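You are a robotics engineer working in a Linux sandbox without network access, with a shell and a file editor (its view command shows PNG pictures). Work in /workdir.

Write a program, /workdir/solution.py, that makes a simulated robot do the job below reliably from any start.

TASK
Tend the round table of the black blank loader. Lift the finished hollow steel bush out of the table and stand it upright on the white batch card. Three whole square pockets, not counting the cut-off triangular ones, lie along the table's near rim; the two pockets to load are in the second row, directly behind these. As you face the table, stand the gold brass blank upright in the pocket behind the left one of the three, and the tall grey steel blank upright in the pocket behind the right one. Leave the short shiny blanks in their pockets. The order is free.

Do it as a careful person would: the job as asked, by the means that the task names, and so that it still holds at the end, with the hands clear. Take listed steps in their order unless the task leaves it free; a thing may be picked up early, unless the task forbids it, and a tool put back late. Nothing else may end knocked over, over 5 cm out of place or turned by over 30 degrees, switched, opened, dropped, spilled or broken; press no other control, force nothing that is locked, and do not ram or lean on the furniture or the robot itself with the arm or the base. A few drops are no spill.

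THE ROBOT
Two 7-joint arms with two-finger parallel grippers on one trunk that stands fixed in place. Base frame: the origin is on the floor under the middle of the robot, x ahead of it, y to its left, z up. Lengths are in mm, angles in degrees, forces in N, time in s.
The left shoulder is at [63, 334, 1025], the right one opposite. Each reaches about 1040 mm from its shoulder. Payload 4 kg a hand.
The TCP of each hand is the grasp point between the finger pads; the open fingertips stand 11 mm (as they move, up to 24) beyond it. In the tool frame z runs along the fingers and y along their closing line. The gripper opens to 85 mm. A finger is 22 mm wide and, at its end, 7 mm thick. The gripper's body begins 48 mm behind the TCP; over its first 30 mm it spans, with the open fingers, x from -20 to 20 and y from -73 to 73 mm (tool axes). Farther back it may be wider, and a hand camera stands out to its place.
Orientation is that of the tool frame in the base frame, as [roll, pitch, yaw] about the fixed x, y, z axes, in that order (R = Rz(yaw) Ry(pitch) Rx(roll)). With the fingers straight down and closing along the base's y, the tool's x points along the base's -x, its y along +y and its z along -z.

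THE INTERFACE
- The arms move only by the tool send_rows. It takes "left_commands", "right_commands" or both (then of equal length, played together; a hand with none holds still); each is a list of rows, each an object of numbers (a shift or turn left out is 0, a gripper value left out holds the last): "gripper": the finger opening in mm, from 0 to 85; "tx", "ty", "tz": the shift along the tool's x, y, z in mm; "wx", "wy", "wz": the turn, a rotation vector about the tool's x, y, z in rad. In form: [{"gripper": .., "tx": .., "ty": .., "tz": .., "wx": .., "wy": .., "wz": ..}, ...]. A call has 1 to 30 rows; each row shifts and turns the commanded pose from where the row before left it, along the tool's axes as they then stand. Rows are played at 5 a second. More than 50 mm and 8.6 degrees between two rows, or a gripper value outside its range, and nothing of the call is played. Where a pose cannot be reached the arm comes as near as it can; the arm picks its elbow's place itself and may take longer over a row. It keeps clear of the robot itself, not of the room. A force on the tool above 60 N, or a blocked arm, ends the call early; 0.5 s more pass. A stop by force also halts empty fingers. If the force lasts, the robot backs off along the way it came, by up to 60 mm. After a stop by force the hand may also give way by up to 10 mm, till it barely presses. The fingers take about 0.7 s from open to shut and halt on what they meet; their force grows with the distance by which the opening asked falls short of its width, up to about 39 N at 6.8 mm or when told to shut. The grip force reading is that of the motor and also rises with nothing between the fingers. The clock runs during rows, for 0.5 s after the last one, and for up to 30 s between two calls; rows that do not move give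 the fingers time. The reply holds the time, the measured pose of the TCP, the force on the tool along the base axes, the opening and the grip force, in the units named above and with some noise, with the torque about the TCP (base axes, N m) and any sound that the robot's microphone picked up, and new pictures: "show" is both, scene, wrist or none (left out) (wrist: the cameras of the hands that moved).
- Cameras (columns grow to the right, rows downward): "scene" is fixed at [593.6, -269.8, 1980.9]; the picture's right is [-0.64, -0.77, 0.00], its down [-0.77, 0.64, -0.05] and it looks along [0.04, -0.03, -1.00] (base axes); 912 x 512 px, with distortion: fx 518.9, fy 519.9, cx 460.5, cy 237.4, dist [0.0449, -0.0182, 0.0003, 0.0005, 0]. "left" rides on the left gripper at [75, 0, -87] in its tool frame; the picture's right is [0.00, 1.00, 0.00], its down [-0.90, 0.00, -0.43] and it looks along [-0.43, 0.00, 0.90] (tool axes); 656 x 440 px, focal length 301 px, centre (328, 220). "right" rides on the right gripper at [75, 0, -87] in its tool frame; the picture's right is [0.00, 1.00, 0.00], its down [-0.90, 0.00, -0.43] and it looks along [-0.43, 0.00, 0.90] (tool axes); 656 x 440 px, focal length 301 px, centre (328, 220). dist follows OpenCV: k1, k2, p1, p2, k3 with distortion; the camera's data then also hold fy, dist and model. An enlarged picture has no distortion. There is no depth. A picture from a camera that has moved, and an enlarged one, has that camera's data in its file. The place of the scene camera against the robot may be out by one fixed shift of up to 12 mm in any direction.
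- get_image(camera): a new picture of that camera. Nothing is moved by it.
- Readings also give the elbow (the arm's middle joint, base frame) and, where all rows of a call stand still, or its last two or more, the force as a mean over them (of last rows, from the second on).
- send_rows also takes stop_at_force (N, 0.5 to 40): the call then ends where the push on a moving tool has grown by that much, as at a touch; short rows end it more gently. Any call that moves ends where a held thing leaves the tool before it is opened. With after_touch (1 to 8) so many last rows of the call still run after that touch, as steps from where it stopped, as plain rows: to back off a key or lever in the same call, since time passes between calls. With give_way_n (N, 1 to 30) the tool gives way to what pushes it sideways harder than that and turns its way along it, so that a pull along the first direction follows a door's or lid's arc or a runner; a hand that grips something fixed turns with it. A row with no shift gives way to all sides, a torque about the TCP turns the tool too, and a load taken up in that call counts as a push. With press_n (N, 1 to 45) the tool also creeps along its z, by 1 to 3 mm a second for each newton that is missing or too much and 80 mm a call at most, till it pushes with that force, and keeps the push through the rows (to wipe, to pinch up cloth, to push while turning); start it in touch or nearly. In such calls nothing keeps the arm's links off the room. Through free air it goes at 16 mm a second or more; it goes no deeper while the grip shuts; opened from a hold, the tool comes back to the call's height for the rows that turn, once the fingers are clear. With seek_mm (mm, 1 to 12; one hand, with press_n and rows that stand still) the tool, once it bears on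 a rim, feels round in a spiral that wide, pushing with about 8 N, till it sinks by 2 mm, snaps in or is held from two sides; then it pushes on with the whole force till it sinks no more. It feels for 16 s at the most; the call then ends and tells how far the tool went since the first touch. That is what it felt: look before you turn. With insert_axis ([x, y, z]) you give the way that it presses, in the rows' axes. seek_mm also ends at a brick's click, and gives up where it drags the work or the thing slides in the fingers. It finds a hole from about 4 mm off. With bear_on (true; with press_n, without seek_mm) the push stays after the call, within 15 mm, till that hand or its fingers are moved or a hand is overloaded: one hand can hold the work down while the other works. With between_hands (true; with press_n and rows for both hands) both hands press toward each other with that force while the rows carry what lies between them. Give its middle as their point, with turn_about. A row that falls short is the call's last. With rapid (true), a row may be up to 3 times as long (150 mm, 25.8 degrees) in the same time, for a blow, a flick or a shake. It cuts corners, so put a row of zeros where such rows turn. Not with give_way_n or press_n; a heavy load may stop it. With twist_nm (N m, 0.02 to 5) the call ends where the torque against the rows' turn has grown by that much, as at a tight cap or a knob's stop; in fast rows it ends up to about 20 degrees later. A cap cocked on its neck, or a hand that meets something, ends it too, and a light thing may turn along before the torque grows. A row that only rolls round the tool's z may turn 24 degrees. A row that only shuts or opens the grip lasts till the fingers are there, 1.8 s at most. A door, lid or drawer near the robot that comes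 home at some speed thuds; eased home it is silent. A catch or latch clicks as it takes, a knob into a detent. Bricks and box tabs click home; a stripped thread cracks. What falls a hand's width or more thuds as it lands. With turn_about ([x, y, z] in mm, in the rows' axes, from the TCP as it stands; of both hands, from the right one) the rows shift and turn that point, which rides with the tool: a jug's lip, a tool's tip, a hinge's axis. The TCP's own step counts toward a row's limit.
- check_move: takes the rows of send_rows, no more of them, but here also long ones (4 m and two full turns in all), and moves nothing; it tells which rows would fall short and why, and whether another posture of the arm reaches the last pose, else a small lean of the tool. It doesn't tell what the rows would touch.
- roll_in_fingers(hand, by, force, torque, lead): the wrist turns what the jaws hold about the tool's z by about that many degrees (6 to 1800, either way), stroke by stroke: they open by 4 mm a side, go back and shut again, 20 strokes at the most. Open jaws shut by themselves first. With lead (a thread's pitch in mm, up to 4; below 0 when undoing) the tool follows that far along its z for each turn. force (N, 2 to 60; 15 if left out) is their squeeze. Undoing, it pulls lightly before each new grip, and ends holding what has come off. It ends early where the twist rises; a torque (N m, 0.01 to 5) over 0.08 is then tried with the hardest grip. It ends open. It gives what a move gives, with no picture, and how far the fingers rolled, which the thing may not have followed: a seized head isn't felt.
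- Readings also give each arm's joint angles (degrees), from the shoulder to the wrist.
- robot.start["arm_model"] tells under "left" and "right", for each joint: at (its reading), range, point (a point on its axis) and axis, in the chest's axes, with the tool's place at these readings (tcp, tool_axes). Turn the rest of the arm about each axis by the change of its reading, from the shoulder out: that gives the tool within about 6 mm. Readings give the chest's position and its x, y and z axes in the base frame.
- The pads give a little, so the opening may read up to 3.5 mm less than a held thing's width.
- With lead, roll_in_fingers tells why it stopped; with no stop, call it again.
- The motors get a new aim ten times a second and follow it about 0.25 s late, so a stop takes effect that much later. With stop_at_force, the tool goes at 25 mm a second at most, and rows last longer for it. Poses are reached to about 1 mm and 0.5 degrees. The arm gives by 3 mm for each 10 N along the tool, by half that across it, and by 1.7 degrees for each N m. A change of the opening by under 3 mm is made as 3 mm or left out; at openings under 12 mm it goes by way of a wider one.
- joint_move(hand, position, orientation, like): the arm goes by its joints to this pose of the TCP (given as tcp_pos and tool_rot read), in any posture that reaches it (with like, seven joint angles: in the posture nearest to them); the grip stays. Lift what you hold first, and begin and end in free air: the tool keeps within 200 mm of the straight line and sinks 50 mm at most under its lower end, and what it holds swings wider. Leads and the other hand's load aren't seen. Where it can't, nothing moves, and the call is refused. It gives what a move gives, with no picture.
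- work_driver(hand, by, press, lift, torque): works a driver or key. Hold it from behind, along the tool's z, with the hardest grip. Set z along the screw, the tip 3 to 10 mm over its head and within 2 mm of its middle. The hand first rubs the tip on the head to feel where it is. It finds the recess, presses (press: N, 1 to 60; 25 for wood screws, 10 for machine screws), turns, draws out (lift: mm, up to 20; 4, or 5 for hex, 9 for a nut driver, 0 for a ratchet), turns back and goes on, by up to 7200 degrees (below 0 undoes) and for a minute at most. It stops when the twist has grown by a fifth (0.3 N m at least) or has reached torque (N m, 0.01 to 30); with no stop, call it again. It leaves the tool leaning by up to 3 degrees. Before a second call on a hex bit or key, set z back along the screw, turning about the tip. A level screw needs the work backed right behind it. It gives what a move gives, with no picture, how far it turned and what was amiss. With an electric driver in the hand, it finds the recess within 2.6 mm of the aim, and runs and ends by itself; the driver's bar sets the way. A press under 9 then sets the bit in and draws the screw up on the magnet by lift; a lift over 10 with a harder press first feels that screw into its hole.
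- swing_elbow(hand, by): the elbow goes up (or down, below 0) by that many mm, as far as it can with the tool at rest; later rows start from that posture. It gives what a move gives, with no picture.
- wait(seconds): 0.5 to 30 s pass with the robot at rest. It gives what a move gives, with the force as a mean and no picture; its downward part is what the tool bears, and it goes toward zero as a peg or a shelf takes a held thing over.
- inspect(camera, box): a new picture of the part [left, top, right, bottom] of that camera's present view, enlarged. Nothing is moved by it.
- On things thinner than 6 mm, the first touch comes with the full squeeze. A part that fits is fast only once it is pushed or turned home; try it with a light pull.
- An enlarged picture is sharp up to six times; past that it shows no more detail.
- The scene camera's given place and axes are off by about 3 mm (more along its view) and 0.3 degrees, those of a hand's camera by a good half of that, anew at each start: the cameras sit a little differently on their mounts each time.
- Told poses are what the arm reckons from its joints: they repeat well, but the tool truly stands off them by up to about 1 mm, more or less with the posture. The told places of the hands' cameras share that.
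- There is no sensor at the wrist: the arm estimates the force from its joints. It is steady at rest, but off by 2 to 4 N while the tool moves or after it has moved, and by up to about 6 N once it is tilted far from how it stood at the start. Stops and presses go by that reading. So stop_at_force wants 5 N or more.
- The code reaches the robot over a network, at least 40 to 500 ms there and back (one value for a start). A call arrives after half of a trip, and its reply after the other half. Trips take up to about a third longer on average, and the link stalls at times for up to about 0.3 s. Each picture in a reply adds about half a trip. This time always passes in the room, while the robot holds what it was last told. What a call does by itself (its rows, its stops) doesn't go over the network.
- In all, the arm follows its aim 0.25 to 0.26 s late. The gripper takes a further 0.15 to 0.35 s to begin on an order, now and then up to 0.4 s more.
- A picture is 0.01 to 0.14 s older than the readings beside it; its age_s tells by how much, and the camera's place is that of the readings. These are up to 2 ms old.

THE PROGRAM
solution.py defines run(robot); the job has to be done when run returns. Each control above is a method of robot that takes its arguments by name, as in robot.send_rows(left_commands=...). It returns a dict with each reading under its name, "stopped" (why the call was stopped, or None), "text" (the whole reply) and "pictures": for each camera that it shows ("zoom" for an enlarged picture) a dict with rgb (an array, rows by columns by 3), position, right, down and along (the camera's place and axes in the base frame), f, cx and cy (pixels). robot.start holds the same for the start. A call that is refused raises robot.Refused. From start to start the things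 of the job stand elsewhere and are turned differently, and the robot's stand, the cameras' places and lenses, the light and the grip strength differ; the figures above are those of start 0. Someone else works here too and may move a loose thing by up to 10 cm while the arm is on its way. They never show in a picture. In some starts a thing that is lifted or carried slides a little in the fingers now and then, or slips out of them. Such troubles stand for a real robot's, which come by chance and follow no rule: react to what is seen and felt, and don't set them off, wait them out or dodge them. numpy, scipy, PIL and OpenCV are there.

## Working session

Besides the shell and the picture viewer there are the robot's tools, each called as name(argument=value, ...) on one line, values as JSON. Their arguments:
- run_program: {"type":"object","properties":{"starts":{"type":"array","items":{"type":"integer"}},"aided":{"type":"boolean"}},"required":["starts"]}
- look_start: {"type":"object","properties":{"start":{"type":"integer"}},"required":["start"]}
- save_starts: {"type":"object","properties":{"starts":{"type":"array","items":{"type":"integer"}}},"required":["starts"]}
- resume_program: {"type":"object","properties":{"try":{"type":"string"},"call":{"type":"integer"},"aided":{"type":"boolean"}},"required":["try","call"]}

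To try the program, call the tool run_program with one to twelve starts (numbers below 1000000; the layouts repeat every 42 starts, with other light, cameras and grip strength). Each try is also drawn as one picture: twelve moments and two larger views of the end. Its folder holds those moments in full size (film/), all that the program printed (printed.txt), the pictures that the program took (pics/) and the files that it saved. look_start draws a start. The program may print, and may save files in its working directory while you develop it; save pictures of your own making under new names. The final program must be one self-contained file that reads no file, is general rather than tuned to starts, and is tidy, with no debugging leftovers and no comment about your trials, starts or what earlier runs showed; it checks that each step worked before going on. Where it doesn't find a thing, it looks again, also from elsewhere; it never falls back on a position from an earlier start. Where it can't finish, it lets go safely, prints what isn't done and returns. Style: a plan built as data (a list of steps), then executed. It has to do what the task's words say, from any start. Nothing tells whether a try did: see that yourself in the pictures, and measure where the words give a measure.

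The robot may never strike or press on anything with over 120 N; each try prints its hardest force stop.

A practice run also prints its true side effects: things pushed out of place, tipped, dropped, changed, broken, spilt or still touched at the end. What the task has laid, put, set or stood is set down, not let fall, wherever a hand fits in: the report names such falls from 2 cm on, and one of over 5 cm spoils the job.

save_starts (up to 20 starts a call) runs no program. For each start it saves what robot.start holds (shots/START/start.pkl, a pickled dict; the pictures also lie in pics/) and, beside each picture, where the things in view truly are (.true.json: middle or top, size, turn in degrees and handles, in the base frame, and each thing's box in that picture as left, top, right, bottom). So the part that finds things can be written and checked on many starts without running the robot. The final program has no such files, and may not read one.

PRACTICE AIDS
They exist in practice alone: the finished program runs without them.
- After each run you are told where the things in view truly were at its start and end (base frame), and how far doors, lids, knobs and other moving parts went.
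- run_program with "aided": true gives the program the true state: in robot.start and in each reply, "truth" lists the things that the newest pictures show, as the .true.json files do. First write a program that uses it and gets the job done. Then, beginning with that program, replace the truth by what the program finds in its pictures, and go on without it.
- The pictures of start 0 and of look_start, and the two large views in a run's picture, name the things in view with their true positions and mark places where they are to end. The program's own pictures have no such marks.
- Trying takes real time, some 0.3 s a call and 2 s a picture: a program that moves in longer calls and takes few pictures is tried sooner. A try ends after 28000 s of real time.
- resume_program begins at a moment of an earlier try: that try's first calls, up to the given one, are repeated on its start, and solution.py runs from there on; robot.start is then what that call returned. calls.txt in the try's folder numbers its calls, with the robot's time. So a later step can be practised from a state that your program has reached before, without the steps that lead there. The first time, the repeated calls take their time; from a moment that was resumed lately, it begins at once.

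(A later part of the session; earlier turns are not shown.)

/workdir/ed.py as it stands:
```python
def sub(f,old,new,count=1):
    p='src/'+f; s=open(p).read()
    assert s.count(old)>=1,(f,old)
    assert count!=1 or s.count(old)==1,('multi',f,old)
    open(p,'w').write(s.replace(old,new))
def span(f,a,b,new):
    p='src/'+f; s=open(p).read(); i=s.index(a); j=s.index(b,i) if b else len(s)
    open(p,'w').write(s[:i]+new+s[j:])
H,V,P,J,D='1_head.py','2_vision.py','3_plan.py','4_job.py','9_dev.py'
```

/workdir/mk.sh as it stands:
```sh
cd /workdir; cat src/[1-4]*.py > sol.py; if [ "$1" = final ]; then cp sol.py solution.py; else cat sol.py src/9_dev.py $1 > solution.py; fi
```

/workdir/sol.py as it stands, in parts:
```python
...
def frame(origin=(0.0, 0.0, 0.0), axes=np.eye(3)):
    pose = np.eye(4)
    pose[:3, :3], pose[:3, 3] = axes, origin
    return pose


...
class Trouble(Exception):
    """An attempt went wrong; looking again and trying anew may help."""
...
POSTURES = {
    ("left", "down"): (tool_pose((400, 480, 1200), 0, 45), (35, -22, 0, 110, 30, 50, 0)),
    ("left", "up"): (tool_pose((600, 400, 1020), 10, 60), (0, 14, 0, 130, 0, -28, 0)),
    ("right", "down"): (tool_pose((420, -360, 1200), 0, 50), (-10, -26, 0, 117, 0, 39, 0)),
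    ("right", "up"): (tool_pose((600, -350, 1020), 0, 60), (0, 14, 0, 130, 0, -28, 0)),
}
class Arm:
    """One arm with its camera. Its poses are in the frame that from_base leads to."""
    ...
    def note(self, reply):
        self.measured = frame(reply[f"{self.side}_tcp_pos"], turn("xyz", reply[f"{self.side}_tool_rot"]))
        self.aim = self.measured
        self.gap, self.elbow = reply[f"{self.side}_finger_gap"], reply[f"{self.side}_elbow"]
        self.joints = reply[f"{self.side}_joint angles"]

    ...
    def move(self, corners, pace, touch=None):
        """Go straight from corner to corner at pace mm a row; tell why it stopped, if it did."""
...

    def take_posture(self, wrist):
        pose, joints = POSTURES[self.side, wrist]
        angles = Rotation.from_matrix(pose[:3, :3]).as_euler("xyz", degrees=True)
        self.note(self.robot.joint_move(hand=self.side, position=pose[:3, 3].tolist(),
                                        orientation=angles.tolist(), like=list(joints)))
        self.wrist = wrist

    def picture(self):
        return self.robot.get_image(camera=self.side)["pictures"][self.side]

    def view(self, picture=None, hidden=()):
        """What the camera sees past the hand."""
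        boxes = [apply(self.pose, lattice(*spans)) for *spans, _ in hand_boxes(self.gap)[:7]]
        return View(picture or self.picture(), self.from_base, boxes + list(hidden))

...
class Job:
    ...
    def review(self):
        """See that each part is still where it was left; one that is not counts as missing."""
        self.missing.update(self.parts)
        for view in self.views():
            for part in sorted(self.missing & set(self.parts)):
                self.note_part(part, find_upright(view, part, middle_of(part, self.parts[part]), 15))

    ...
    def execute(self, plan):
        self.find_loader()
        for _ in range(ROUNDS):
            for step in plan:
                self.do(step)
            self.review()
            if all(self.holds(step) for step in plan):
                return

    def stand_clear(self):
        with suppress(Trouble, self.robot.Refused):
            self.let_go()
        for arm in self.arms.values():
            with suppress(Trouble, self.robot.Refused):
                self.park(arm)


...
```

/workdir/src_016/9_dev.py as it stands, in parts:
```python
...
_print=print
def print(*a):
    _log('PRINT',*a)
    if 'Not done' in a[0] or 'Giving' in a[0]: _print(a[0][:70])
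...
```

run_program(starts=[30,31,32,33,34,35,36,37,38,39,40,41])

```text
start 30: the program ran to its end; ended at 508 s after 329 calls; force stops 0; side effects: none; picture: runs/019_start30/film.png
truly, at the start (base frame, mm): turned bush middle [739.0, -215.0, 932.0], turned 0.0 degrees; batch card middle [570.0, 102.0, 821.0], turned 90.0 degrees; steel blank middle [570.0, 242.0, 850.0], turned 0.0 degrees; second loading pocket top [757.0, -402.0, 916.0], turned -180.0 degrees; brass blank middle [559.0, 293.0, 860.0], turned 84.0 degrees; first loading pocket top [757.0, -218.0, 916.0], turned -180.0 degrees
truly, at the end (base frame, mm): turned bush middle [571.0, 102.0, 842.0], turned 31.0 degrees; batch card middle [570.0, 102.0, 821.0], turned 90.0 degrees; steel blank middle [748.0, -401.0, 945.0], turned -132.0 degrees; second loading pocket top [757.0, -402.0, 916.0], turned -180.0 degrees; brass blank middle [746.0, -218.0, 955.0], turned 54.0 degrees; first loading pocket top [757.0, -218.0, 916.0], turned -180.0 degrees
steel blank to the right pocket: the steel blank slipped out of the fingers

start 31: the program ran to its end; ended at 368 s after 232 calls; force stops 0; side effects: none; picture: runs/019_start31/film.png
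truly, at the start (base frame, mm): turned bush middle [739.0, -215.0, 932.0], turned 0.0 degrees; batch card middle [580.0, 172.0, 821.0], turned 22.0 degrees; steel blank middle [567.0, 318.0, 850.0], turned 48.0 degrees; second loading pocket top [757.0, -402.0, 916.0], turned -180.0 degrees; brass blank middle [554.0, 472.0, 860.0], turned -108.0 degrees; first loading pocket top [757.0, -218.0, 916.0], turned -180.0 degrees
truly, at the end (base frame, mm): turned bush middle [584.0, 172.0, 842.0], turned -11.0 degrees; batch card middle [580.0, 172.0, 821.0], turned 22.0 degrees; steel blank middle [748.0, -403.0, 945.0], turned -28.0 degrees; second loading pocket top [757.0, -402.0, 916.0], turned -180.0 degrees; brass blank middle [746.0, -219.0, 955.0], turned -117.0 degrees; first loading pocket top [757.0, -218.0, 916.0], turned -180.0 degrees

start 32: the program ran to its end; ended at 434 s after 286 calls; force stops 0; side effects: none; picture: runs/019_start32/film.png
truly, at the start (base frame, mm): turned bush middle [739.0, -265.0, 932.0], turned 0.0 degrees; batch card middle [570.0, 59.0, 821.0], turned 90.0 degrees; steel blank middle [565.0, 223.0, 850.0], turned -53.0 degrees; second loading pocket top [757.0, -452.0, 916.0], turned -180.0 degrees; brass blank middle [552.0, 412.0, 860.0], turned 130.0 degrees; first loading pocket top [757.0, -268.0, 916.0], turned -180.0 degrees
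truly, at the end (base frame, mm): turned bush middle [570.0, 60.0, 842.0], turned 14.0 degrees; batch card middle [570.0, 59.0, 821.0], turned 90.0 degrees; steel blank middle [749.0, -452.0, 945.0], turned -107.0 degrees; second loading pocket top [757.0, -452.0, 916.0], turned -180.0 degrees; brass blank middle [745.0, -267.0, 955.0], turned 119.0 degrees; first loading pocket top [757.0, -268.0, 916.0], turned -180.0 degrees
bush to the ledge: the bush slipped out of the fingers

start 33: the program ran to its end; ended at 289 s after 217 calls; force stops 0; side effects: none; picture: runs/019_start33/film.png
truly, at the start (base frame, mm): turned bush middle [739.0, -215.0, 932.0], turned 0.0 degrees; batch card middle [570.0, 110.0, 821.0], turned 90.0 degrees; steel blank middle [561.0, 211.0, 850.0], turned -71.0 degrees; second loading pocket top [757.0, -402.0, 916.0], turned -180.0 degrees; brass blank middle [556.0, 410.0, 860.0], turned -79.0 degrees; first loading pocket top [757.0, -218.0, 916.0], turned -180.0 degrees
truly, at the end (base frame, mm): turned bush middle [572.0, 109.0, 842.0], turned -21.0 degrees; batch card middle [570.0, 110.0, 821.0], turned 90.0 degrees; steel blank middle [750.0, -402.0, 945.0], turned -134.0 degrees; second loading pocket top [757.0, -402.0, 916.0], turned -180.0 degrees; brass blank middle [746.0, -216.0, 955.0], turned -89.0 degrees; first loading pocket top [757.0, -218.0, 916.0], turned -180.0 degrees

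start 34: the program ran to its end; ended at 303 s after 221 calls; force stops 0; side effects: none; picture: runs/019_start34/film.png
truly, at the start (base frame, mm): turned bush middle [739.0, -215.0, 932.0], turned 0.0 degrees; batch card middle [569.0, 68.0, 821.0], turned 89.0 degrees; steel blank middle [564.0, 243.0, 850.0], turned -126.0 degrees; second loading pocket top [757.0, -402.0, 916.0], turned -180.0 degrees; brass blank middle [553.0, 381.0, 860.0], turned -66.0 degrees; first loading pocket top [757.0, -218.0, 916.0], turned -180.0 degrees
truly, at the end (base frame, mm): turned bush middle [568.0, 65.0, 842.0], turned 8.0 degrees; batch card middle [569.0, 68.0, 821.0], turned 89.0 degrees; steel blank middle [750.0, -398.0, 945.0], turned 167.0 degrees; second loading pocket top [757.0, -402.0, 916.0], turned -180.0 degrees; brass blank middle [746.0, -216.0, 955.0], turned -77.0 degrees; first loading pocket top [757.0, -218.0, 916.0], turned -180.0 degrees

start 35: the program ran to its end; ended at 302 s after 225 calls; force stops 0; side effects: none; picture: runs/019_start35/film.png
truly, at the start (base frame, mm): turned bush middle [789.0, -315.0, 932.0], turned 0.0 degrees; batch card middle [619.0, -26.0, 821.0], turned 89.0 degrees; steel blank middle [632.0, 204.0, 850.0], turned 16.0 degrees; second loading pocket top [807.0, -502.0, 916.0], turned -180.0 degrees; brass blank middle [626.0, 333.0, 860.0], turned -132.0 degrees; first loading pocket top [807.0, -318.0, 916.0], turned -180.0 degrees
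truly, at the end (base frame, mm): turned bush middle [621.0, -28.0, 842.0], turned 29.0 degrees; batch card middle [619.0, -26.0, 821.0], turned 89.0 degrees; steel blank middle [800.0, -504.0, 945.0], turned -25.0 degrees; second loading pocket top [807.0, -502.0, 916.0], turned -180.0 degrees; brass blank middle [796.0, -319.0, 955.0], turned -141.0 degrees; first loading pocket top [807.0, -318.0, 916.0], turned -180.0 degrees

start 36: the program ran to its end; ended at 358 s after 251 calls; force stops 0; side effects: none; picture: runs/019_start36/film.png
truly, at the start (base frame, mm): turned bush middle [739.0, -265.0, 932.0], turned 0.0 degrees; batch card middle [580.0, 129.0, 821.0], turned -24.0 degrees; steel blank middle [594.0, 233.0, 850.0], turned -39.0 degrees; second loading pocket top [757.0, -452.0, 916.0], turned -180.0 degrees; brass blank middle [578.0, 312.0, 860.0], turned 131.0 degrees; first loading pocket top [757.0, -268.0, 916.0], turned -180.0 degrees
truly, at the end (base frame, mm): turned bush middle [582.0, 133.0, 842.0], turned 8.0 degrees; batch card middle [580.0, 129.0, 821.0], turned -24.0 degrees; steel blank middle [753.0, -454.0, 946.0], turned -49.0 degrees; second loading pocket top [757.0, -452.0, 916.0], turned -180.0 degrees; brass blank middle [747.0, -268.0, 955.0], turned 118.0 degrees; first loading pocket top [757.0, -268.0, 916.0], turned -180.0 degrees

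start 37: the program ran to its end; ended at 538 s after 306 calls; force stops 0; side effects: none; picture: runs/019_start37/film.png
truly, at the start (base frame, mm): turned bush middle [739.0, -315.0, 932.0], turned 0.0 degrees; batch card middle [605.0, 131.0, 821.0], turned -133.0 degrees; steel blank middle [570.0, 235.0, 850.0], turned 0.0 degrees; second loading pocket top [757.0, -502.0, 916.0], turned -180.0 degrees; brass blank middle [561.0, 351.0, 860.0], turned 85.0 degrees; first loading pocket top [757.0, -318.0, 916.0], turned -180.0 degrees
truly, at the end (base frame, mm): turned bush middle [604.0, 126.0, 842.0], turned 14.0 degrees; batch card middle [605.0, 131.0, 821.0], turned -133.0 degrees; steel blank middle [740.0, -497.0, 943.0], turned -2.0 degrees; brass blank middle [746.0, -318.0, 955.0], turned 111.0 degrees; first loading pocket top [757.0, -318.0, 916.0], turned -180.0 degrees
steel blank to the right pocket: the steel blank slipped out of the fingers

start 38: the program ran to its end; ended at 348 s after 243 calls; force stops 0; side effects: none; picture: runs/019_start38/film.png
truly, at the start (base frame, mm): turned bush middle [739.0, -265.0, 932.0], turned 0.0 degrees; batch card middle [569.0, 14.0, 821.0], turned 89.0 degrees; steel blank middle [552.0, 170.0, 850.0], turned 114.0 degrees; second loading pocket top [757.0, -452.0, 916.0], turned -180.0 degrees; brass blank middle [554.0, 363.0, 860.0], turned 88.0 degrees; first loading pocket top [757.0, -268.0, 916.0], turned -180.0 degrees
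truly, at the end (base frame, mm): turned bush middle [567.0, 16.0, 842.0], turned -47.0 degrees; batch card middle [569.0, 14.0, 821.0], turned 89.0 degrees; steel blank middle [749.0, -450.0, 945.0], turned 50.0 degrees; second loading pocket top [757.0, -452.0, 916.0], turned -180.0 degrees; brass blank middle [745.0, -267.0, 955.0], turned 75.0 degrees; first loading pocket top [757.0, -268.0, 916.0], turned -180.0 degrees

start 39: the program ran to its end; ended at 434 s after 282 calls; force stops 0; side effects: none; picture: runs/019_start39/film.png
truly, at the start (base frame, mm): turned bush middle [739.0, -265.0, 932.0], turned 0.0 degrees; batch card middle [617.0, 143.0, 821.0], turned -8.0 degrees; steel blank middle [551.0, 236.0, 850.0], turned 12.0 degrees; second loading pocket top [757.0, -452.0, 916.0], turned -180.0 degrees; brass blank middle [554.0, 295.0, 860.0], turned -94.0 degrees; first loading pocket top [757.0, -268.0, 916.0], turned -180.0 degrees
truly, at the end (base frame, mm): turned bush middle [617.0, 147.0, 842.0], turned 12.0 degrees; batch card middle [617.0, 143.0, 821.0], turned -8.0 degrees; steel blank middle [751.0, -452.0, 946.0], turned -22.0 degrees; second loading pocket top [757.0, -452.0, 916.0], turned -180.0 degrees; brass blank middle [748.0, -267.0, 955.0], turned -73.0 degrees; first loading pocket top [757.0, -268.0, 916.0], turned -180.0 degrees
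Giving up: it found no way there; nothing moved
Not done: steel blank to the right pocket
Not done: brass blank to the left pocket
Not done: bush to the card

start 40: the program ran to its end; ended at 318 s after 225 calls; force stops 0; side effects: none; picture: runs/019_start40/film.png
truly, at the start (base frame, mm): turned bush middle [739.0, -215.0, 932.0], turned 0.0 degrees; batch card middle [570.0, 85.0, 821.0], turned 89.0 degrees; steel blank middle [577.0, 241.0, 850.0], turned 128.0 degrees; second loading pocket top [757.0, -402.0, 916.0], turned -180.0 degrees; brass blank middle [560.0, 432.0, 860.0], turned 104.0 degrees; first loading pocket top [757.0, -218.0, 916.0], turned -180.0 degrees
truly, at the end (base frame, mm): turned bush middle [571.0, 82.0, 842.0], turned 18.0 degrees; batch card middle [570.0, 85.0, 821.0], turned 89.0 degrees; steel blank middle [748.0, -406.0, 945.0], turned 63.0 degrees; second loading pocket top [757.0, -402.0, 916.0], turned -180.0 degrees; brass blank middle [746.0, -221.0, 955.0], turned 98.0 degrees; first loading pocket top [757.0, -218.0, 916.0], turned -180.0 degrees

start 41: the program ran to its end; ended at 401 s after 225 calls; force stops 0; side effects: none; picture: runs/019_start41/film.png
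truly, at the start (base frame, mm): turned bush middle [739.0, -265.0, 932.0], turned 0.0 degrees; batch card middle [569.0, 19.0, 821.0], turned 89.0 degrees; steel blank middle [589.0, 199.0, 850.0], turned -2.0 degrees; second loading pocket top [757.0, -452.0, 916.0], turned -180.0 degrees; brass blank middle [605.0, 287.0, 860.0], turned -6.0 degrees; first loading pocket top [757.0, -268.0, 916.0], turned -180.0 degrees
truly, at the end (base frame, mm): turned bush middle [569.0, 27.0, 842.0], turned 14.0 degrees; batch card middle [569.0, 19.0, 821.0], turned 89.0 degrees; steel blank middle [749.0, -457.0, 945.0], turned -64.0 degrees; second loading pocket top [757.0, -452.0, 916.0], turned -180.0 degrees; brass blank middle [747.0, -270.0, 955.0], turned -17.0 degrees; first loading pocket top [757.0, -268.0, 916.0], turned -180.0 degrees
```

```bash
cd /workdir && cp solution.py solution_019.py; tail -42 runs/019_start39/calls.txt; cat runs/019_start39/printed.txt; ls runs/019_start39 runs/019_start39/pics | tail -24
```

```text
240 367.6 s get_image
241 369.4 s send_rows
242 369.6 s get_image
243 373.1 s send_rows
244 373.3 s get_image
245 376.2 s send_rows
246 376.5 s get_image
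247 378.8 s send_rows
248 379.1 s get_image
249 380.5 s send_rows
250 380.7 s get_image
251 383.2 s send_rows
252 383.4 s get_image
253 385.8 s send_rows
254 386.0 s get_image
255 388.4 s send_rows
256 388.7 s get_image
257 391.1 s send_rows
258 391.3 s get_image
259 393.8 s send_rows
260 394.0 s get_image
261 396.4 s send_rows
262 396.6 s get_image
263 398.8 s send_rows
264 399.0 s get_image
265 400.8 s send_rows
266 401.0 s get_image
267 402.8 s send_rows
268 403.0 s get_image
269 404.7 s send_rows
270 405.0 s get_image
271 407.5 s send_rows
272 407.7 s get_image
273 409.8 s send_rows
274 412.5 s send_rows
275 412.8 s get_image
276 417.1 s send_rows
277 420.2 s send_rows
278 422.6 s swing_elbow
279 423.5 s send_rows
280 424.7 s send_rows
281 434.0 s joint_move
Giving up: it found no way there; nothing moved
Not done: steel blank to the right pocket
Not done: brass blank to the left pocket
Not done: bush to the card
288_right.json
288_right.png
290_right.json
290_right.png
292_right.json
292_right.png
294_right.json
294_right.png
296_right.json
296_right.png
299_right.json
299_right.png
301_right.json
301_right.png
303_right.json
303_right.png
305_right.json
305_right.png
307_right.json
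307_right.png
309_right.json
309_right.png
312_right.json
312_right.png
```

View /workdir/runs/019_start39/film.png

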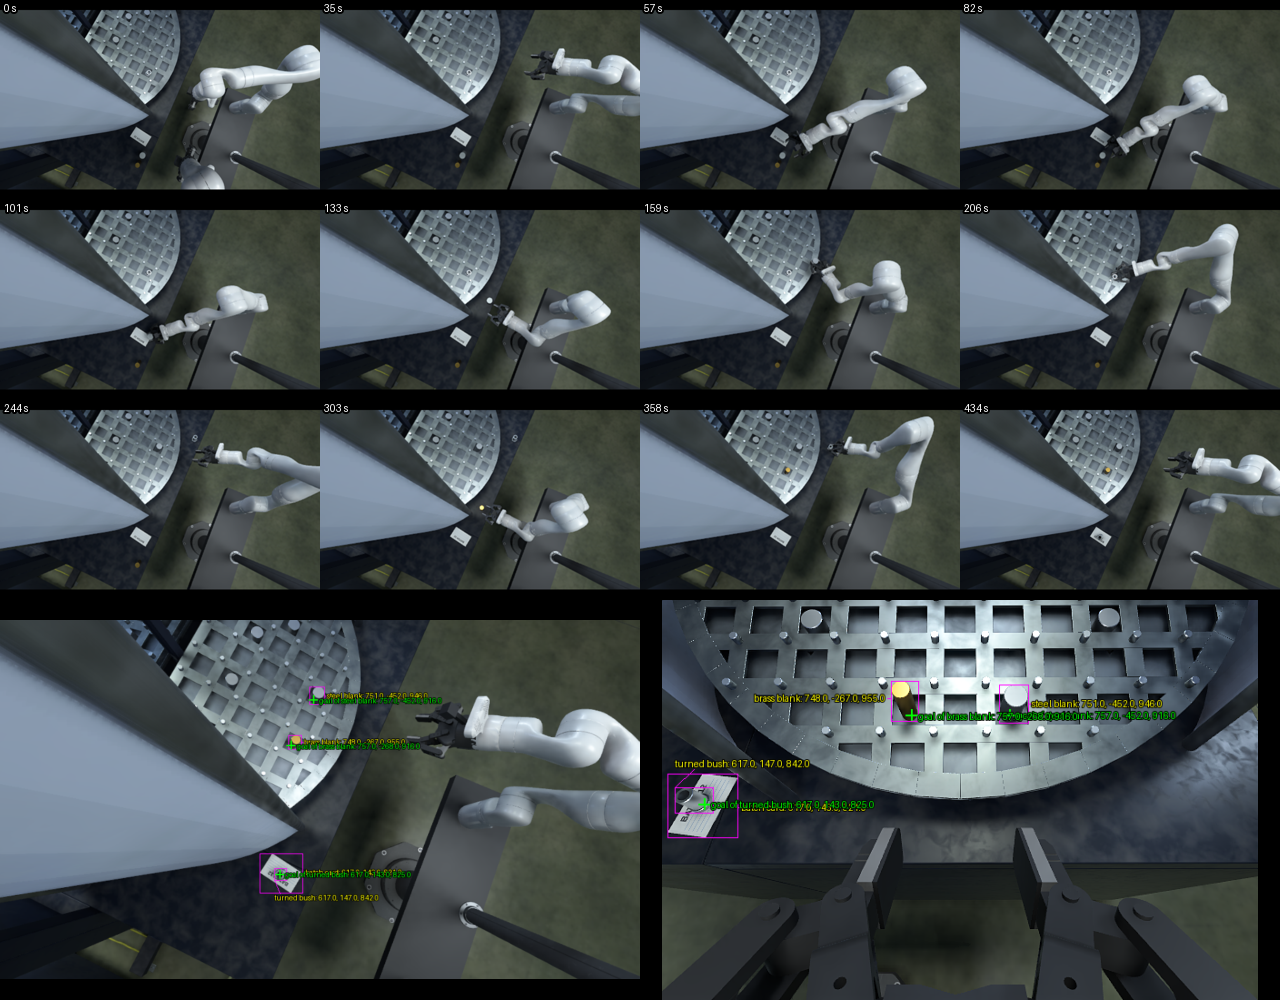

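```bash
cd /workdir && python - <<'E'
from ed import *
span(J,"    def take_posture(self, wrist):","    def picture(self):",'''    def take_posture(self, wrist):
        """Go by the joints; where they find no way, they may find one from a little aside."""
        pose, joints = POSTURES[self.side, wrist]
        angles = Rotation.from_matrix(pose[:3, :3]).as_euler("xyz", degrees=True)
        for shift in ((20, 0, -20), (0, 25, -20), (0, -50, 0), (-20, 25, 40)):
            with suppress(self.robot.Refused):
                self.note(self.robot.joint_move(hand=self.side, position=pose[:3, 3].tolist(),
                                                orientation=angles.tolist(), like=list(joints)))
                self.wrist = wrist
                return
            self.move([frame(shift) @ self.pose], 30)
        raise Trouble(f"the {self.side} arm found no way to bend its wrist {wrist}")

''')
sub(J,"""            self.review()
            if all(""","""            with suppress(Trouble, self.robot.Refused):
                self.review()
            if all(""")
E
cat > d4.py <<'E'

def run(robot):
    a=Arm(robot,'right'); _print(a.joints,a.pose[:3,3])
    class R:
        Refused=robot.Refused
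        def __getattr__(s,n):
            def f(**k):
                try: r=getattr(robot,n)(**k); _print(n,'ok',r['right_joint angles']); return r
                except robot.Refused as e: _print(n,'refused',e); raise
            return f
    a.robot=R(); a.take_posture('down')
E
sh mk.sh d4.py
```

```text
(no output)
```

resume_program(try="019_start39", call=279)

```text
start 39: the program ran to its end; ended at 434 s after 3 calls; force stops 0; side effects: none; picture: runs/020_start39/film.png
truly, at the start (base frame, mm): turned bush middle [739.0, -265.0, 932.0], turned 0.0 degrees; batch card middle [617.0, 143.0, 821.0], turned -8.0 degrees; steel blank middle [551.0, 236.0, 850.0], turned 12.0 degrees; second loading pocket top [757.0, -452.0, 916.0], turned -180.0 degrees; brass blank middle [554.0, 295.0, 860.0], turned -94.0 degrees; first loading pocket top [757.0, -268.0, 916.0], turned -180.0 degrees
truly, at the end (base frame, mm): turned bush middle [617.0, 147.0, 842.0], turned 12.0 degrees; batch card middle [617.0, 143.0, 821.0], turned -8.0 degrees; steel blank middle [751.0, -452.0, 946.0], turned -22.0 degrees; second loading pocket top [757.0, -452.0, 916.0], turned -180.0 degrees; brass blank middle [748.0, -267.0, 955.0], turned -73.0 degrees; first loading pocket top [757.0, -268.0, 916.0], turned -180.0 degrees
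[22.3, -29.2, 15.3, 117.0, -162.6, -42.3, 166.7] [ 419.9 -359.3 1201.5]
joint_move refused it found no way there; nothing moved
send_rows ok [26.8, -26.6, 19.3, 119.3, -158.8, -37.4, 163.1]
joint_move ok [-0.3, -27.0, 6.5, 117.1, -4.6, 40.1, 9.7]
```

View /workdir/runs/019_start37/film.png

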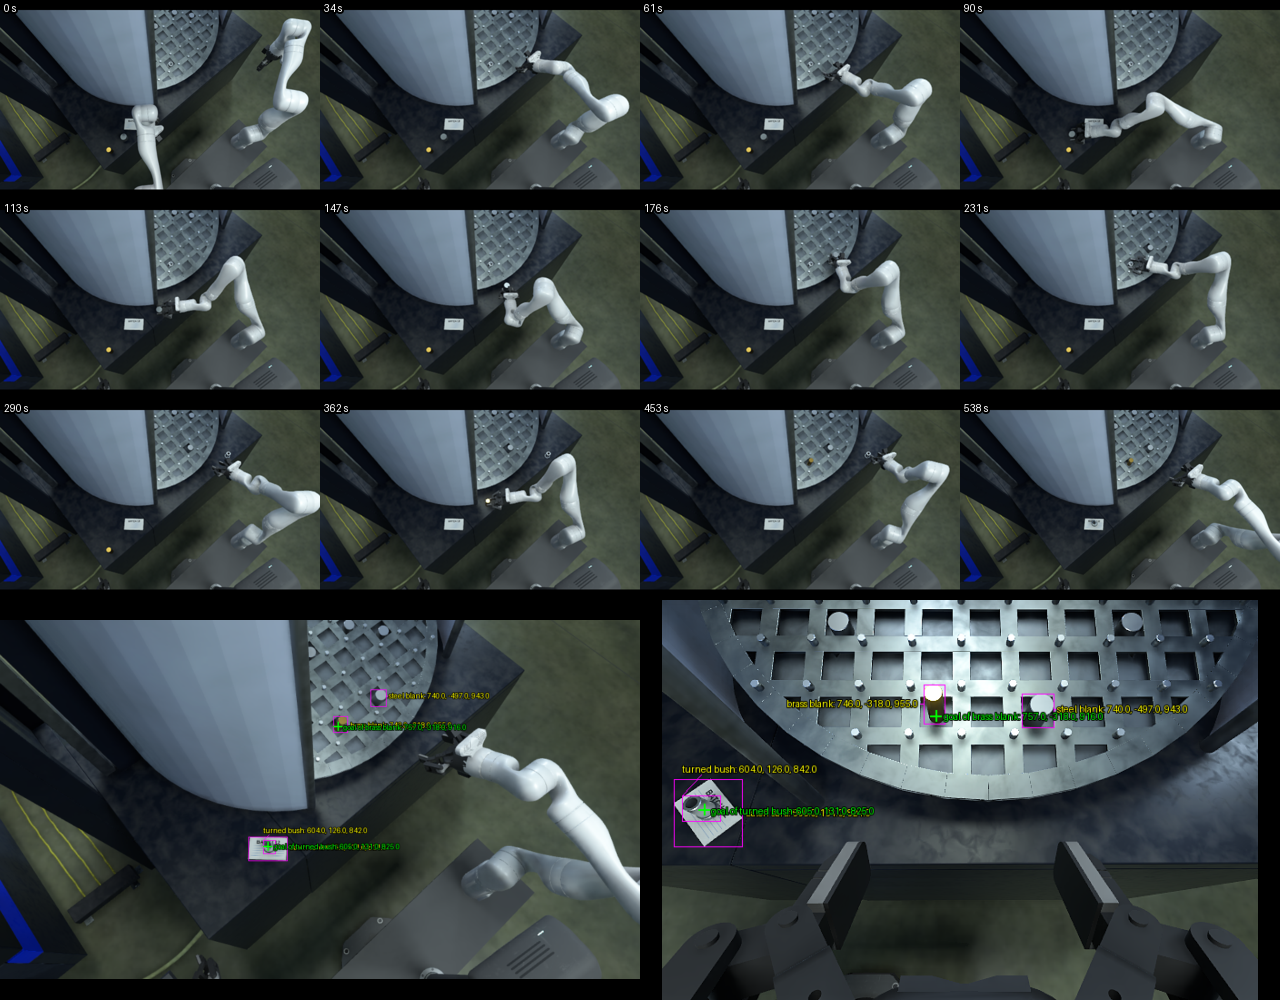

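```bash
cd /workdir && sh mk.sh final; cat > pj.py <<'E'
import sys,glob,json,numpy as np
for f in sorted(glob.glob(f'runs/{sys.argv[1]}/pics/*.json'))[int(sys.argv[2]):int(sys.argv[3])]:
    j=json.load(open(f)); print(f.split('/')[-1][:-5],np.round(j.get('position',[0])),end=' | ')
E
python pj.py 019_start37 0 70
```

```text
000_left [ 369.  113. 1200.] | 000_right [ 213. -596. 1291.] | 000_scene [ 198.  230. 2303.] | 009_right [ 401. -361. 1314.] | 011_right [ 551. -412. 1190.] | 013_right [ 551. -412. 1191.] | 020_left [ 484.  213. 1202.] | 032_right [ 490.  152. 1038.] | 035_right [508. 171. 988.] | 039_right [ 555.  188. 1038.] | 041_right [575. 212. 987.] | 044_right [598. 240. 968.] | 046_right [598. 240. 968.] | 048_right [596. 237. 977.] | 051_right [532. 173. 978.] | 054_right [520. 126. 978.] | 056_right [521.  96. 978.] | 058_right [520.  66. 978.] | 061_right [521.  44. 978.] | 063_right [521.  -2. 978.] | 065_right [520. -91. 978.] | 068_right [ 521. -181.  978.] | 070_right [ 520. -271.  978.] | 073_right [ 511. -350.  980.] | 075_right [ 511. -351.  980.] | 079_right [ 454. -389. 1049.] | 084_right [ 486. -253. 1052.] | 087_right [ 507. -269.  997.] | 089_right [ 534. -292.  973.] | 091_right [ 534. -292.  974.] | 094_right [ 533. -292.  984.] | 096_right [ 526. -372.  984.] | 098_right [ 526. -429.  984.] | 100_right [ 526. -429. 1004.] | 104_right [ 551. -429. 1048.] | 106_right [ 550. -428. 1051.] | 108_right [ 600. -434. 1065.] | 111_right [ 609. -459. 1067.] | 113_right [ 633. -469. 1074.] | 115_right [ 678. -482. 1094.] | 117_right [ 677. -485. 1094.] | 127_right [ 554. -410. 1190.] | 134_right [ 608. -368. 1114.] | 136_right [ 637. -353. 1068.] | 139_right [ 672. -336. 1054.] | 141_right [ 672. -335. 1054.] | 143_right [ 683. -337. 1060.] | 145_right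 [ 677. -337. 1082.] | 147_right [ 656. -337. 1076.] | 150_right [ 621. -322. 1066.] | 152_right [ 603. -305. 1061.] | 154_right [ 563. -295. 1051.] | 158_right [ 524. -296.  995.] | 160_right [ 524. -296.  984.] | 162_right [ 522. -384.  984.] | 164_right [ 518. -467.  985.] | 166_right [ 516. -547.  985.] | 169_right [ 515. -624.  985.] | 171_right [ 517. -707.  985.] | 173_right [ 517. -722.  984.] | 175_right [ 517. -722.  975.] | 178_right [ 458. -700. 1052.] | 186_right [ 489.  259. 1036.] | 189_right [506. 284. 987.] | 191_right [530. 311. 968.] | 193_right [529. 311. 968.] | 195_right [531. 309. 978.] | 197_right [522. 222. 982.] | 199_right [522. 220. 982.] | 203_right [ 479.  170. 1050.] | 
```

```bash
cd /workdir && python - <<'E'
import cv2,numpy as np
I=[cv2.imread(f'runs/019_start37/pics/{n}_right.png') for n in (113,115,117,127)]
cv2.imwrite('v/b.png',np.vstack([np.hstack(I[:2]),np.hstack(I[2:])]))
E
```

```text
(no output)
```

View /workdir/v/b.png

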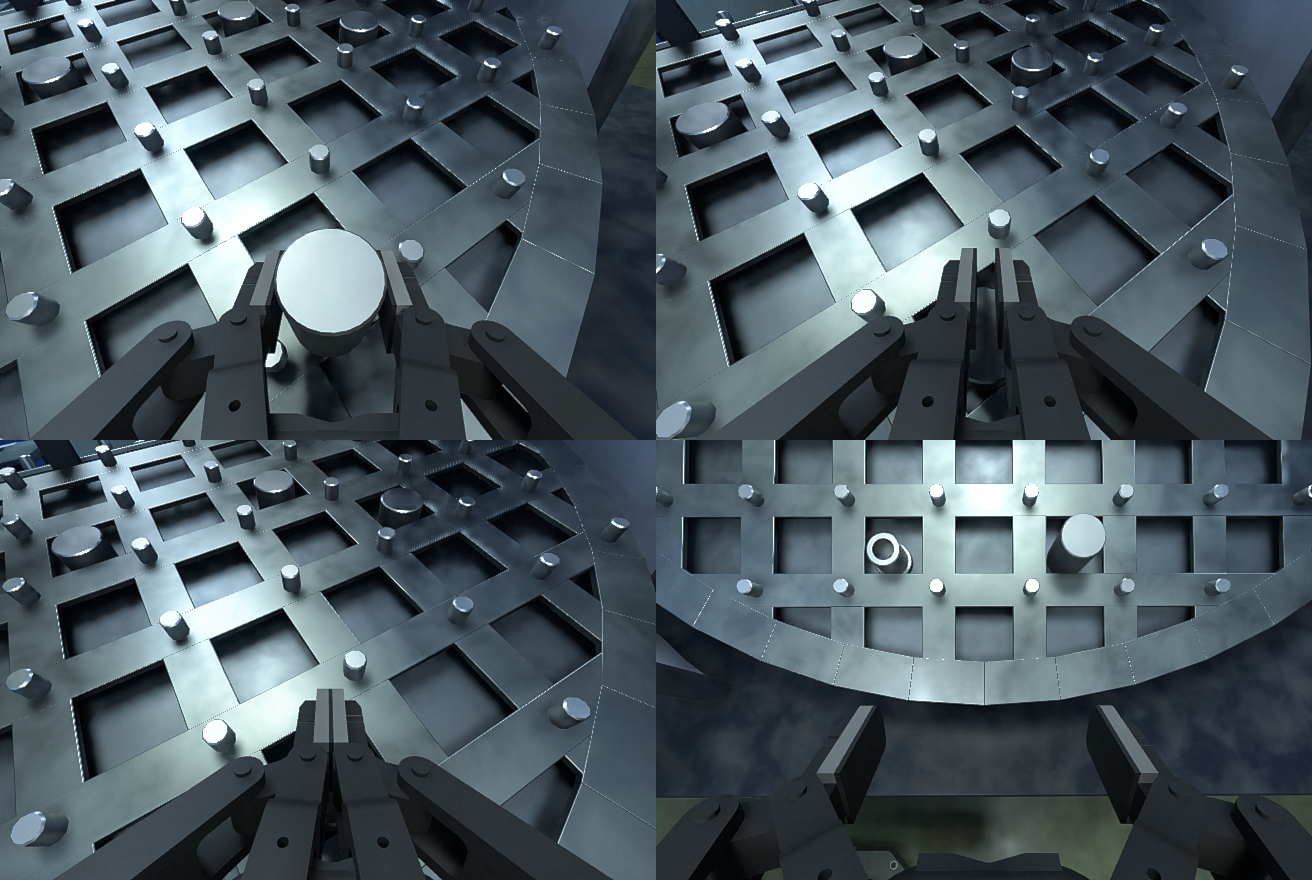

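```bash
cd /workdir && sh mk.sh final && cmp sol.py solution.py && awk 'length>120' solution.py; diff solution_019.py solution.py; ls runs | sed 's/.*start//' | sort -n | uniq | tr '\n' ' '
```

```text
976a977
>         """Go by the joints; where they find no way, they may find one from a little aside."""
979,981c980,987
<         self.note(self.robot.joint_move(hand=self.side, position=pose[:3, 3].tolist(),
<                                         orientation=angles.tolist(), like=list(joints)))
<         self.wrist = wrist
---
>         for shift in ((20, 0, -20), (0, 25, -20), (0, -50, 0), (-20, 25, 40)):
>             with suppress(self.robot.Refused):
>                 self.note(self.robot.joint_move(hand=self.side, position=pose[:3, 3].tolist(),
>                                                 orientation=angles.tolist(), like=list(joints)))
>                 self.wrist = wrist
>                 return
>             self.move([frame(shift) @ self.pose], 30)
>         raise Trouble(f"the {self.side} arm found no way to bend its wrist {wrist}")
1463c1469,1470
<             self.review()
---
>             with suppress(Trouble, self.robot.Refused):
>                 self.review()
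0 1 2 3 4 5 6 7 8 9 10 11 12 13 16 17 18 24 28 30 31 32 33 34 35 36 37 38 39 40 41 43 44 45 46 47 48 49 50 51 52 53 54 55 56 57 58 59 60 61 62 63 64 65 66 84 85 86 87 88 89 90 91 92 93 94 95 96 97 98 99 100 101 102 103 104 105 106 107 108 109 110 111 112 113 126 127 128 129 130 131 132 
```

run_program(starts=[4230,4231,4232,4233,4234,4235,4236,4237,4238,4239,4240,4241])

```text
start 4230: the program ran to its end; ended at 390 s after 242 calls; force stops 0; side effects: none; picture: runs/021_start4230/film.png
truly, at the start (base frame, mm): turned bush middle [739.0, -215.0, 932.0], turned 0.0 degrees; batch card middle [570.0, 102.0, 821.0], turned 90.0 degrees; steel blank middle [570.0, 242.0, 850.0], turned 0.0 degrees; second loading pocket top [757.0, -402.0, 916.0], turned -180.0 degrees; brass blank middle [559.0, 293.0, 860.0], turned 84.0 degrees; first loading pocket top [757.0, -218.0, 916.0], turned -180.0 degrees
truly, at the end (base frame, mm): turned bush middle [571.0, 101.0, 842.0], turned 26.0 degrees; batch card middle [570.0, 102.0, 821.0], turned 90.0 degrees; steel blank middle [749.0, -401.0, 945.0], turned -42.0 degrees; second loading pocket top [757.0, -402.0, 916.0], turned -180.0 degrees; brass blank middle [745.0, -215.0, 955.0], turned 75.0 degrees; first loading pocket top [757.0, -218.0, 916.0], turned -180.0 degrees

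start 4231: the program ran to its end; ended at 333 s after 228 calls; force stops 0; side effects: none; picture: runs/021_start4231/film.png
truly, at the start (base frame, mm): turned bush middle [739.0, -215.0, 932.0], turned 0.0 degrees; batch card middle [580.0, 172.0, 821.0], turned 22.0 degrees; steel blank middle [567.0, 318.0, 850.0], turned 48.0 degrees; second loading pocket top [757.0, -402.0, 916.0], turned -180.0 degrees; brass blank middle [554.0, 472.0, 860.0], turned -108.0 degrees; first loading pocket top [757.0, -218.0, 916.0], turned -180.0 degrees
truly, at the end (base frame, mm): turned bush middle [583.0, 172.0, 842.0], turned -9.0 degrees; batch card middle [580.0, 172.0, 821.0], turned 22.0 degrees; steel blank middle [750.0, -400.0, 945.0], turned -27.0 degrees; second loading pocket top [757.0, -402.0, 916.0], turned -180.0 degrees; brass blank middle [747.0, -217.0, 955.0], turned -117.0 degrees; first loading pocket top [757.0, -218.0, 916.0], turned -180.0 degrees

start 4232: the program ran to its end; ended at 361 s after 252 calls; force stops 0; side effects: none; picture: runs/021_start4232/film.png
truly, at the start (base frame, mm): turned bush middle [739.0, -265.0, 932.0], turned 0.0 degrees; batch card middle [570.0, 59.0, 821.0], turned 90.0 degrees; steel blank middle [565.0, 223.0, 850.0], turned -53.0 degrees; second loading pocket top [757.0, -452.0, 916.0], turned -180.0 degrees; brass blank middle [552.0, 412.0, 860.0], turned 130.0 degrees; first loading pocket top [757.0, -268.0, 916.0], turned -180.0 degrees
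truly, at the end (base frame, mm): turned bush middle [570.0, 59.0, 842.0], turned -5.0 degrees; batch card middle [570.0, 59.0, 821.0], turned 90.0 degrees; steel blank middle [750.0, -452.0, 945.0], turned -102.0 degrees; second loading pocket top [757.0, -452.0, 916.0], turned -180.0 degrees; brass blank middle [746.0, -268.0, 955.0], turned 119.0 degrees; first loading pocket top [757.0, -268.0, 916.0], turned -180.0 degrees

start 4233: the program ran to its end; ended at 313 s after 219 calls; force stops 0; side effects: none; picture: runs/021_start4233/film.png
truly, at the start (base frame, mm): turned bush middle [739.0, -215.0, 932.0], turned 0.0 degrees; batch card middle [570.0, 110.0, 821.0], turned 90.0 degrees; steel blank middle [561.0, 211.0, 850.0], turned -71.0 degrees; second loading pocket top [757.0, -402.0, 916.0], turned -180.0 degrees; brass blank middle [556.0, 410.0, 860.0], turned -79.0 degrees; first loading pocket top [757.0, -218.0, 916.0], turned -180.0 degrees
truly, at the end (base frame, mm): turned bush middle [570.0, 112.0, 842.0], turned -21.0 degrees; batch card middle [570.0, 110.0, 821.0], turned 90.0 degrees; steel blank middle [749.0, -402.0, 945.0], turned -135.0 degrees; second loading pocket top [757.0, -402.0, 916.0], turned -180.0 degrees; brass blank middle [745.0, -218.0, 954.0], turned -89.0 degrees; first loading pocket top [757.0, -218.0, 916.0], turned -180.0 degrees

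start 4234: the program ran to its end; ended at 292 s after 214 calls; force stops 0; side effects: none; picture: runs/021_start4234/film.png
truly, at the start (base frame, mm): turned bush middle [739.0, -215.0, 932.0], turned 0.0 degrees; batch card middle [569.0, 68.0, 821.0], turned 89.0 degrees; steel blank middle [564.0, 243.0, 850.0], turned -126.0 degrees; second loading pocket top [757.0, -402.0, 916.0], turned -180.0 degrees; brass blank middle [553.0, 381.0, 860.0], turned -66.0 degrees; first loading pocket top [757.0, -218.0, 916.0], turned -180.0 degrees
truly, at the end (base frame, mm): turned bush middle [569.0, 70.0, 842.0], turned 13.0 degrees; batch card middle [569.0, 68.0, 821.0], turned 89.0 degrees; steel blank middle [749.0, -403.0, 945.0], turned 167.0 degrees; second loading pocket top [757.0, -402.0, 916.0], turned -180.0 degrees; brass blank middle [747.0, -220.0, 955.0], turned -78.0 degrees; first loading pocket top [757.0, -218.0, 916.0], turned -180.0 degrees

start 4235: the program ran to its end; ended at 425 s after 223 calls; force stops 0; side effects: none; picture: runs/021_start4235/film.png
truly, at the start (base frame, mm): turned bush middle [789.0, -315.0, 932.0], turned 0.0 degrees; batch card middle [619.0, -26.0, 821.0], turned 89.0 degrees; steel blank middle [632.0, 204.0, 850.0], turned 16.0 degrees; second loading pocket top [807.0, -502.0, 916.0], turned -180.0 degrees; brass blank middle [626.0, 333.0, 860.0], turned -132.0 degrees; first loading pocket top [807.0, -318.0, 916.0], turned -180.0 degrees
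truly, at the end (base frame, mm): turned bush middle [619.0, -25.0, 842.0], turned 30.0 degrees; batch card middle [619.0, -26.0, 821.0], turned 89.0 degrees; steel blank middle [802.0, -501.0, 946.0], turned -24.0 degrees; second loading pocket top [807.0, -502.0, 916.0], turned -180.0 degrees; brass blank middle [798.0, -316.0, 955.0], turned -141.0 degrees; first loading pocket top [807.0, -318.0, 916.0], turned -180.0 degrees

start 4236: the program ran to its end; ended at 331 s after 220 calls; force stops 0; side effects: none; picture: runs/021_start4236/film.png
truly, at the start (base frame, mm): turned bush middle [739.0, -265.0, 932.0], turned 0.0 degrees; batch card middle [580.0, 129.0, 821.0], turned -24.0 degrees; steel blank middle [594.0, 233.0, 850.0], turned -39.0 degrees; second loading pocket top [757.0, -452.0, 916.0], turned -180.0 degrees; brass blank middle [578.0, 312.0, 860.0], turned 131.0 degrees; first loading pocket top [757.0, -268.0, 916.0], turned -180.0 degrees
truly, at the end (base frame, mm): turned bush middle [578.0, 128.0, 842.0], turned 9.0 degrees; batch card middle [580.0, 129.0, 821.0], turned -24.0 degrees; steel blank middle [750.0, -451.0, 946.0], turned -104.0 degrees; second loading pocket top [757.0, -452.0, 916.0], turned -180.0 degrees; brass blank middle [748.0, -268.0, 955.0], turned 120.0 degrees; first loading pocket top [757.0, -268.0, 916.0], turned -180.0 degrees

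start 4237: the program ran to its end; ended at 376 s after 237 calls; force stops 0; side effects: none; picture: runs/021_start4237/film.png
truly, at the start (base frame, mm): turned bush middle [739.0, -315.0, 932.0], turned 0.0 degrees; batch card middle [605.0, 131.0, 821.0], turned -133.0 degrees; steel blank middle [570.0, 235.0, 850.0], turned 0.0 degrees; second loading pocket top [757.0, -502.0, 916.0], turned -180.0 degrees; brass blank middle [561.0, 351.0, 860.0], turned 85.0 degrees; first loading pocket top [757.0, -318.0, 916.0], turned -180.0 degrees
truly, at the end (base frame, mm): turned bush middle [604.0, 133.0, 842.0], turned 9.0 degrees; batch card middle [605.0, 131.0, 821.0], turned -133.0 degrees; steel blank middle [750.0, -501.0, 946.0], turned -52.0 degrees; second loading pocket top [757.0, -502.0, 916.0], turned -180.0 degrees; brass blank middle [747.0, -316.0, 955.0], turned 71.0 degrees; first loading pocket top [757.0, -318.0, 916.0], turned -180.0 degrees

start 4238: the program ran to its end; ended at 407 s after 232 calls; force stops 0; side effects: none; picture: runs/021_start4238/film.png
truly, at the start (base frame, mm): turned bush middle [739.0, -265.0, 932.0], turned 0.0 degrees; batch card middle [569.0, 14.0, 821.0], turned 89.0 degrees; steel blank middle [552.0, 170.0, 850.0], turned 114.0 degrees; second loading pocket top [757.0, -452.0, 916.0], turned -180.0 degrees; brass blank middle [554.0, 363.0, 860.0], turned 88.0 degrees; first loading pocket top [757.0, -268.0, 916.0], turned -180.0 degrees
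truly, at the end (base frame, mm): turned bush middle [571.0, 9.0, 842.0], turned 8.0 degrees; batch card middle [569.0, 14.0, 821.0], turned 89.0 degrees; steel blank middle [748.0, -452.0, 945.0], turned 64.0 degrees; second loading pocket top [757.0, -452.0, 916.0], turned -180.0 degrees; brass blank middle [745.0, -269.0, 954.0], turned 77.0 degrees; first loading pocket top [757.0, -268.0, 916.0], turned -180.0 degrees

start 4239: the program ran to its end; ended at 384 s after 259 calls; force stops 0; side effects: none; picture: runs/021_start4239/film.png
truly, at the start (base frame, mm): turned bush middle [739.0, -265.0, 932.0], turned 0.0 degrees; batch card middle [617.0, 143.0, 821.0], turned -8.0 degrees; steel blank middle [551.0, 236.0, 850.0], turned 12.0 degrees; second loading pocket top [757.0, -452.0, 916.0], turned -180.0 degrees; brass blank middle [554.0, 295.0, 860.0], turned -94.0 degrees; first loading pocket top [757.0, -268.0, 916.0], turned -180.0 degrees
truly, at the end (base frame, mm): turned bush middle [617.0, 144.0, 842.0], turned -1.0 degrees; batch card middle [617.0, 143.0, 821.0], turned -8.0 degrees; steel blank middle [751.0, -456.0, 946.0], turned -5.0 degrees; second loading pocket top [757.0, -452.0, 916.0], turned -180.0 degrees; brass blank middle [748.0, -268.0, 955.0], turned -109.0 degrees; first loading pocket top [757.0, -268.0, 916.0], turned -180.0 degrees

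start 4240: the program ran to its end; ended at 502 s after 321 calls; force stops 0; side effects: none; picture: runs/021_start4240/film.png
truly, at the start (base frame, mm): turned bush middle [739.0, -215.0, 932.0], turned 0.0 degrees; batch card middle [570.0, 85.0, 821.0], turned 89.0 degrees; steel blank middle [577.0, 241.0, 850.0], turned 128.0 degrees; second loading pocket top [757.0, -402.0, 916.0], turned -180.0 degrees; brass blank middle [560.0, 432.0, 860.0], turned 104.0 degrees; first loading pocket top [757.0, -218.0, 916.0], turned -180.0 degrees
truly, at the end (base frame, mm): turned bush middle [574.0, 90.0, 842.0], turned 37.0 degrees; batch card middle [570.0, 85.0, 821.0], turned 89.0 degrees; steel blank middle [749.0, -397.0, 945.0], turned 67.0 degrees; second loading pocket top [757.0, -402.0, 916.0], turned -180.0 degrees; brass blank middle [747.0, -217.0, 955.0], turned 87.0 degrees; first loading pocket top [757.0, -218.0, 916.0], turned -180.0 degrees

start 4241: the program ran to its end; ended at 524 s after 285 calls; force stops 0; side effects: none; picture: runs/021_start4241/film.png
truly, at the start (base frame, mm): turned bush middle [739.0, -265.0, 932.0], turned 0.0 degrees; batch card middle [569.0, 19.0, 821.0], turned 89.0 degrees; steel blank middle [589.0, 199.0, 850.0], turned -2.0 degrees; second loading pocket top [757.0, -452.0, 916.0], turned -180.0 degrees; brass blank middle [605.0, 287.0, 860.0], turned -6.0 degrees; first loading pocket top [757.0, -268.0, 916.0], turned -180.0 degrees
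truly, at the end (base frame, mm): turned bush middle [573.0, 12.0, 842.0], turned 19.0 degrees; batch card middle [570.0, 15.0, 821.0], turned 89.0 degrees; steel blank middle [752.0, -453.0, 946.0], turned -43.0 degrees; second loading pocket top [757.0, -452.0, 916.0], turned -180.0 degrees; brass blank middle [747.0, -268.0, 955.0], turned -1.0 degrees; first loading pocket top [757.0, -268.0, 916.0], turned -180.0 degrees
brass blank to the left pocket: the brass blank is not where it was
```

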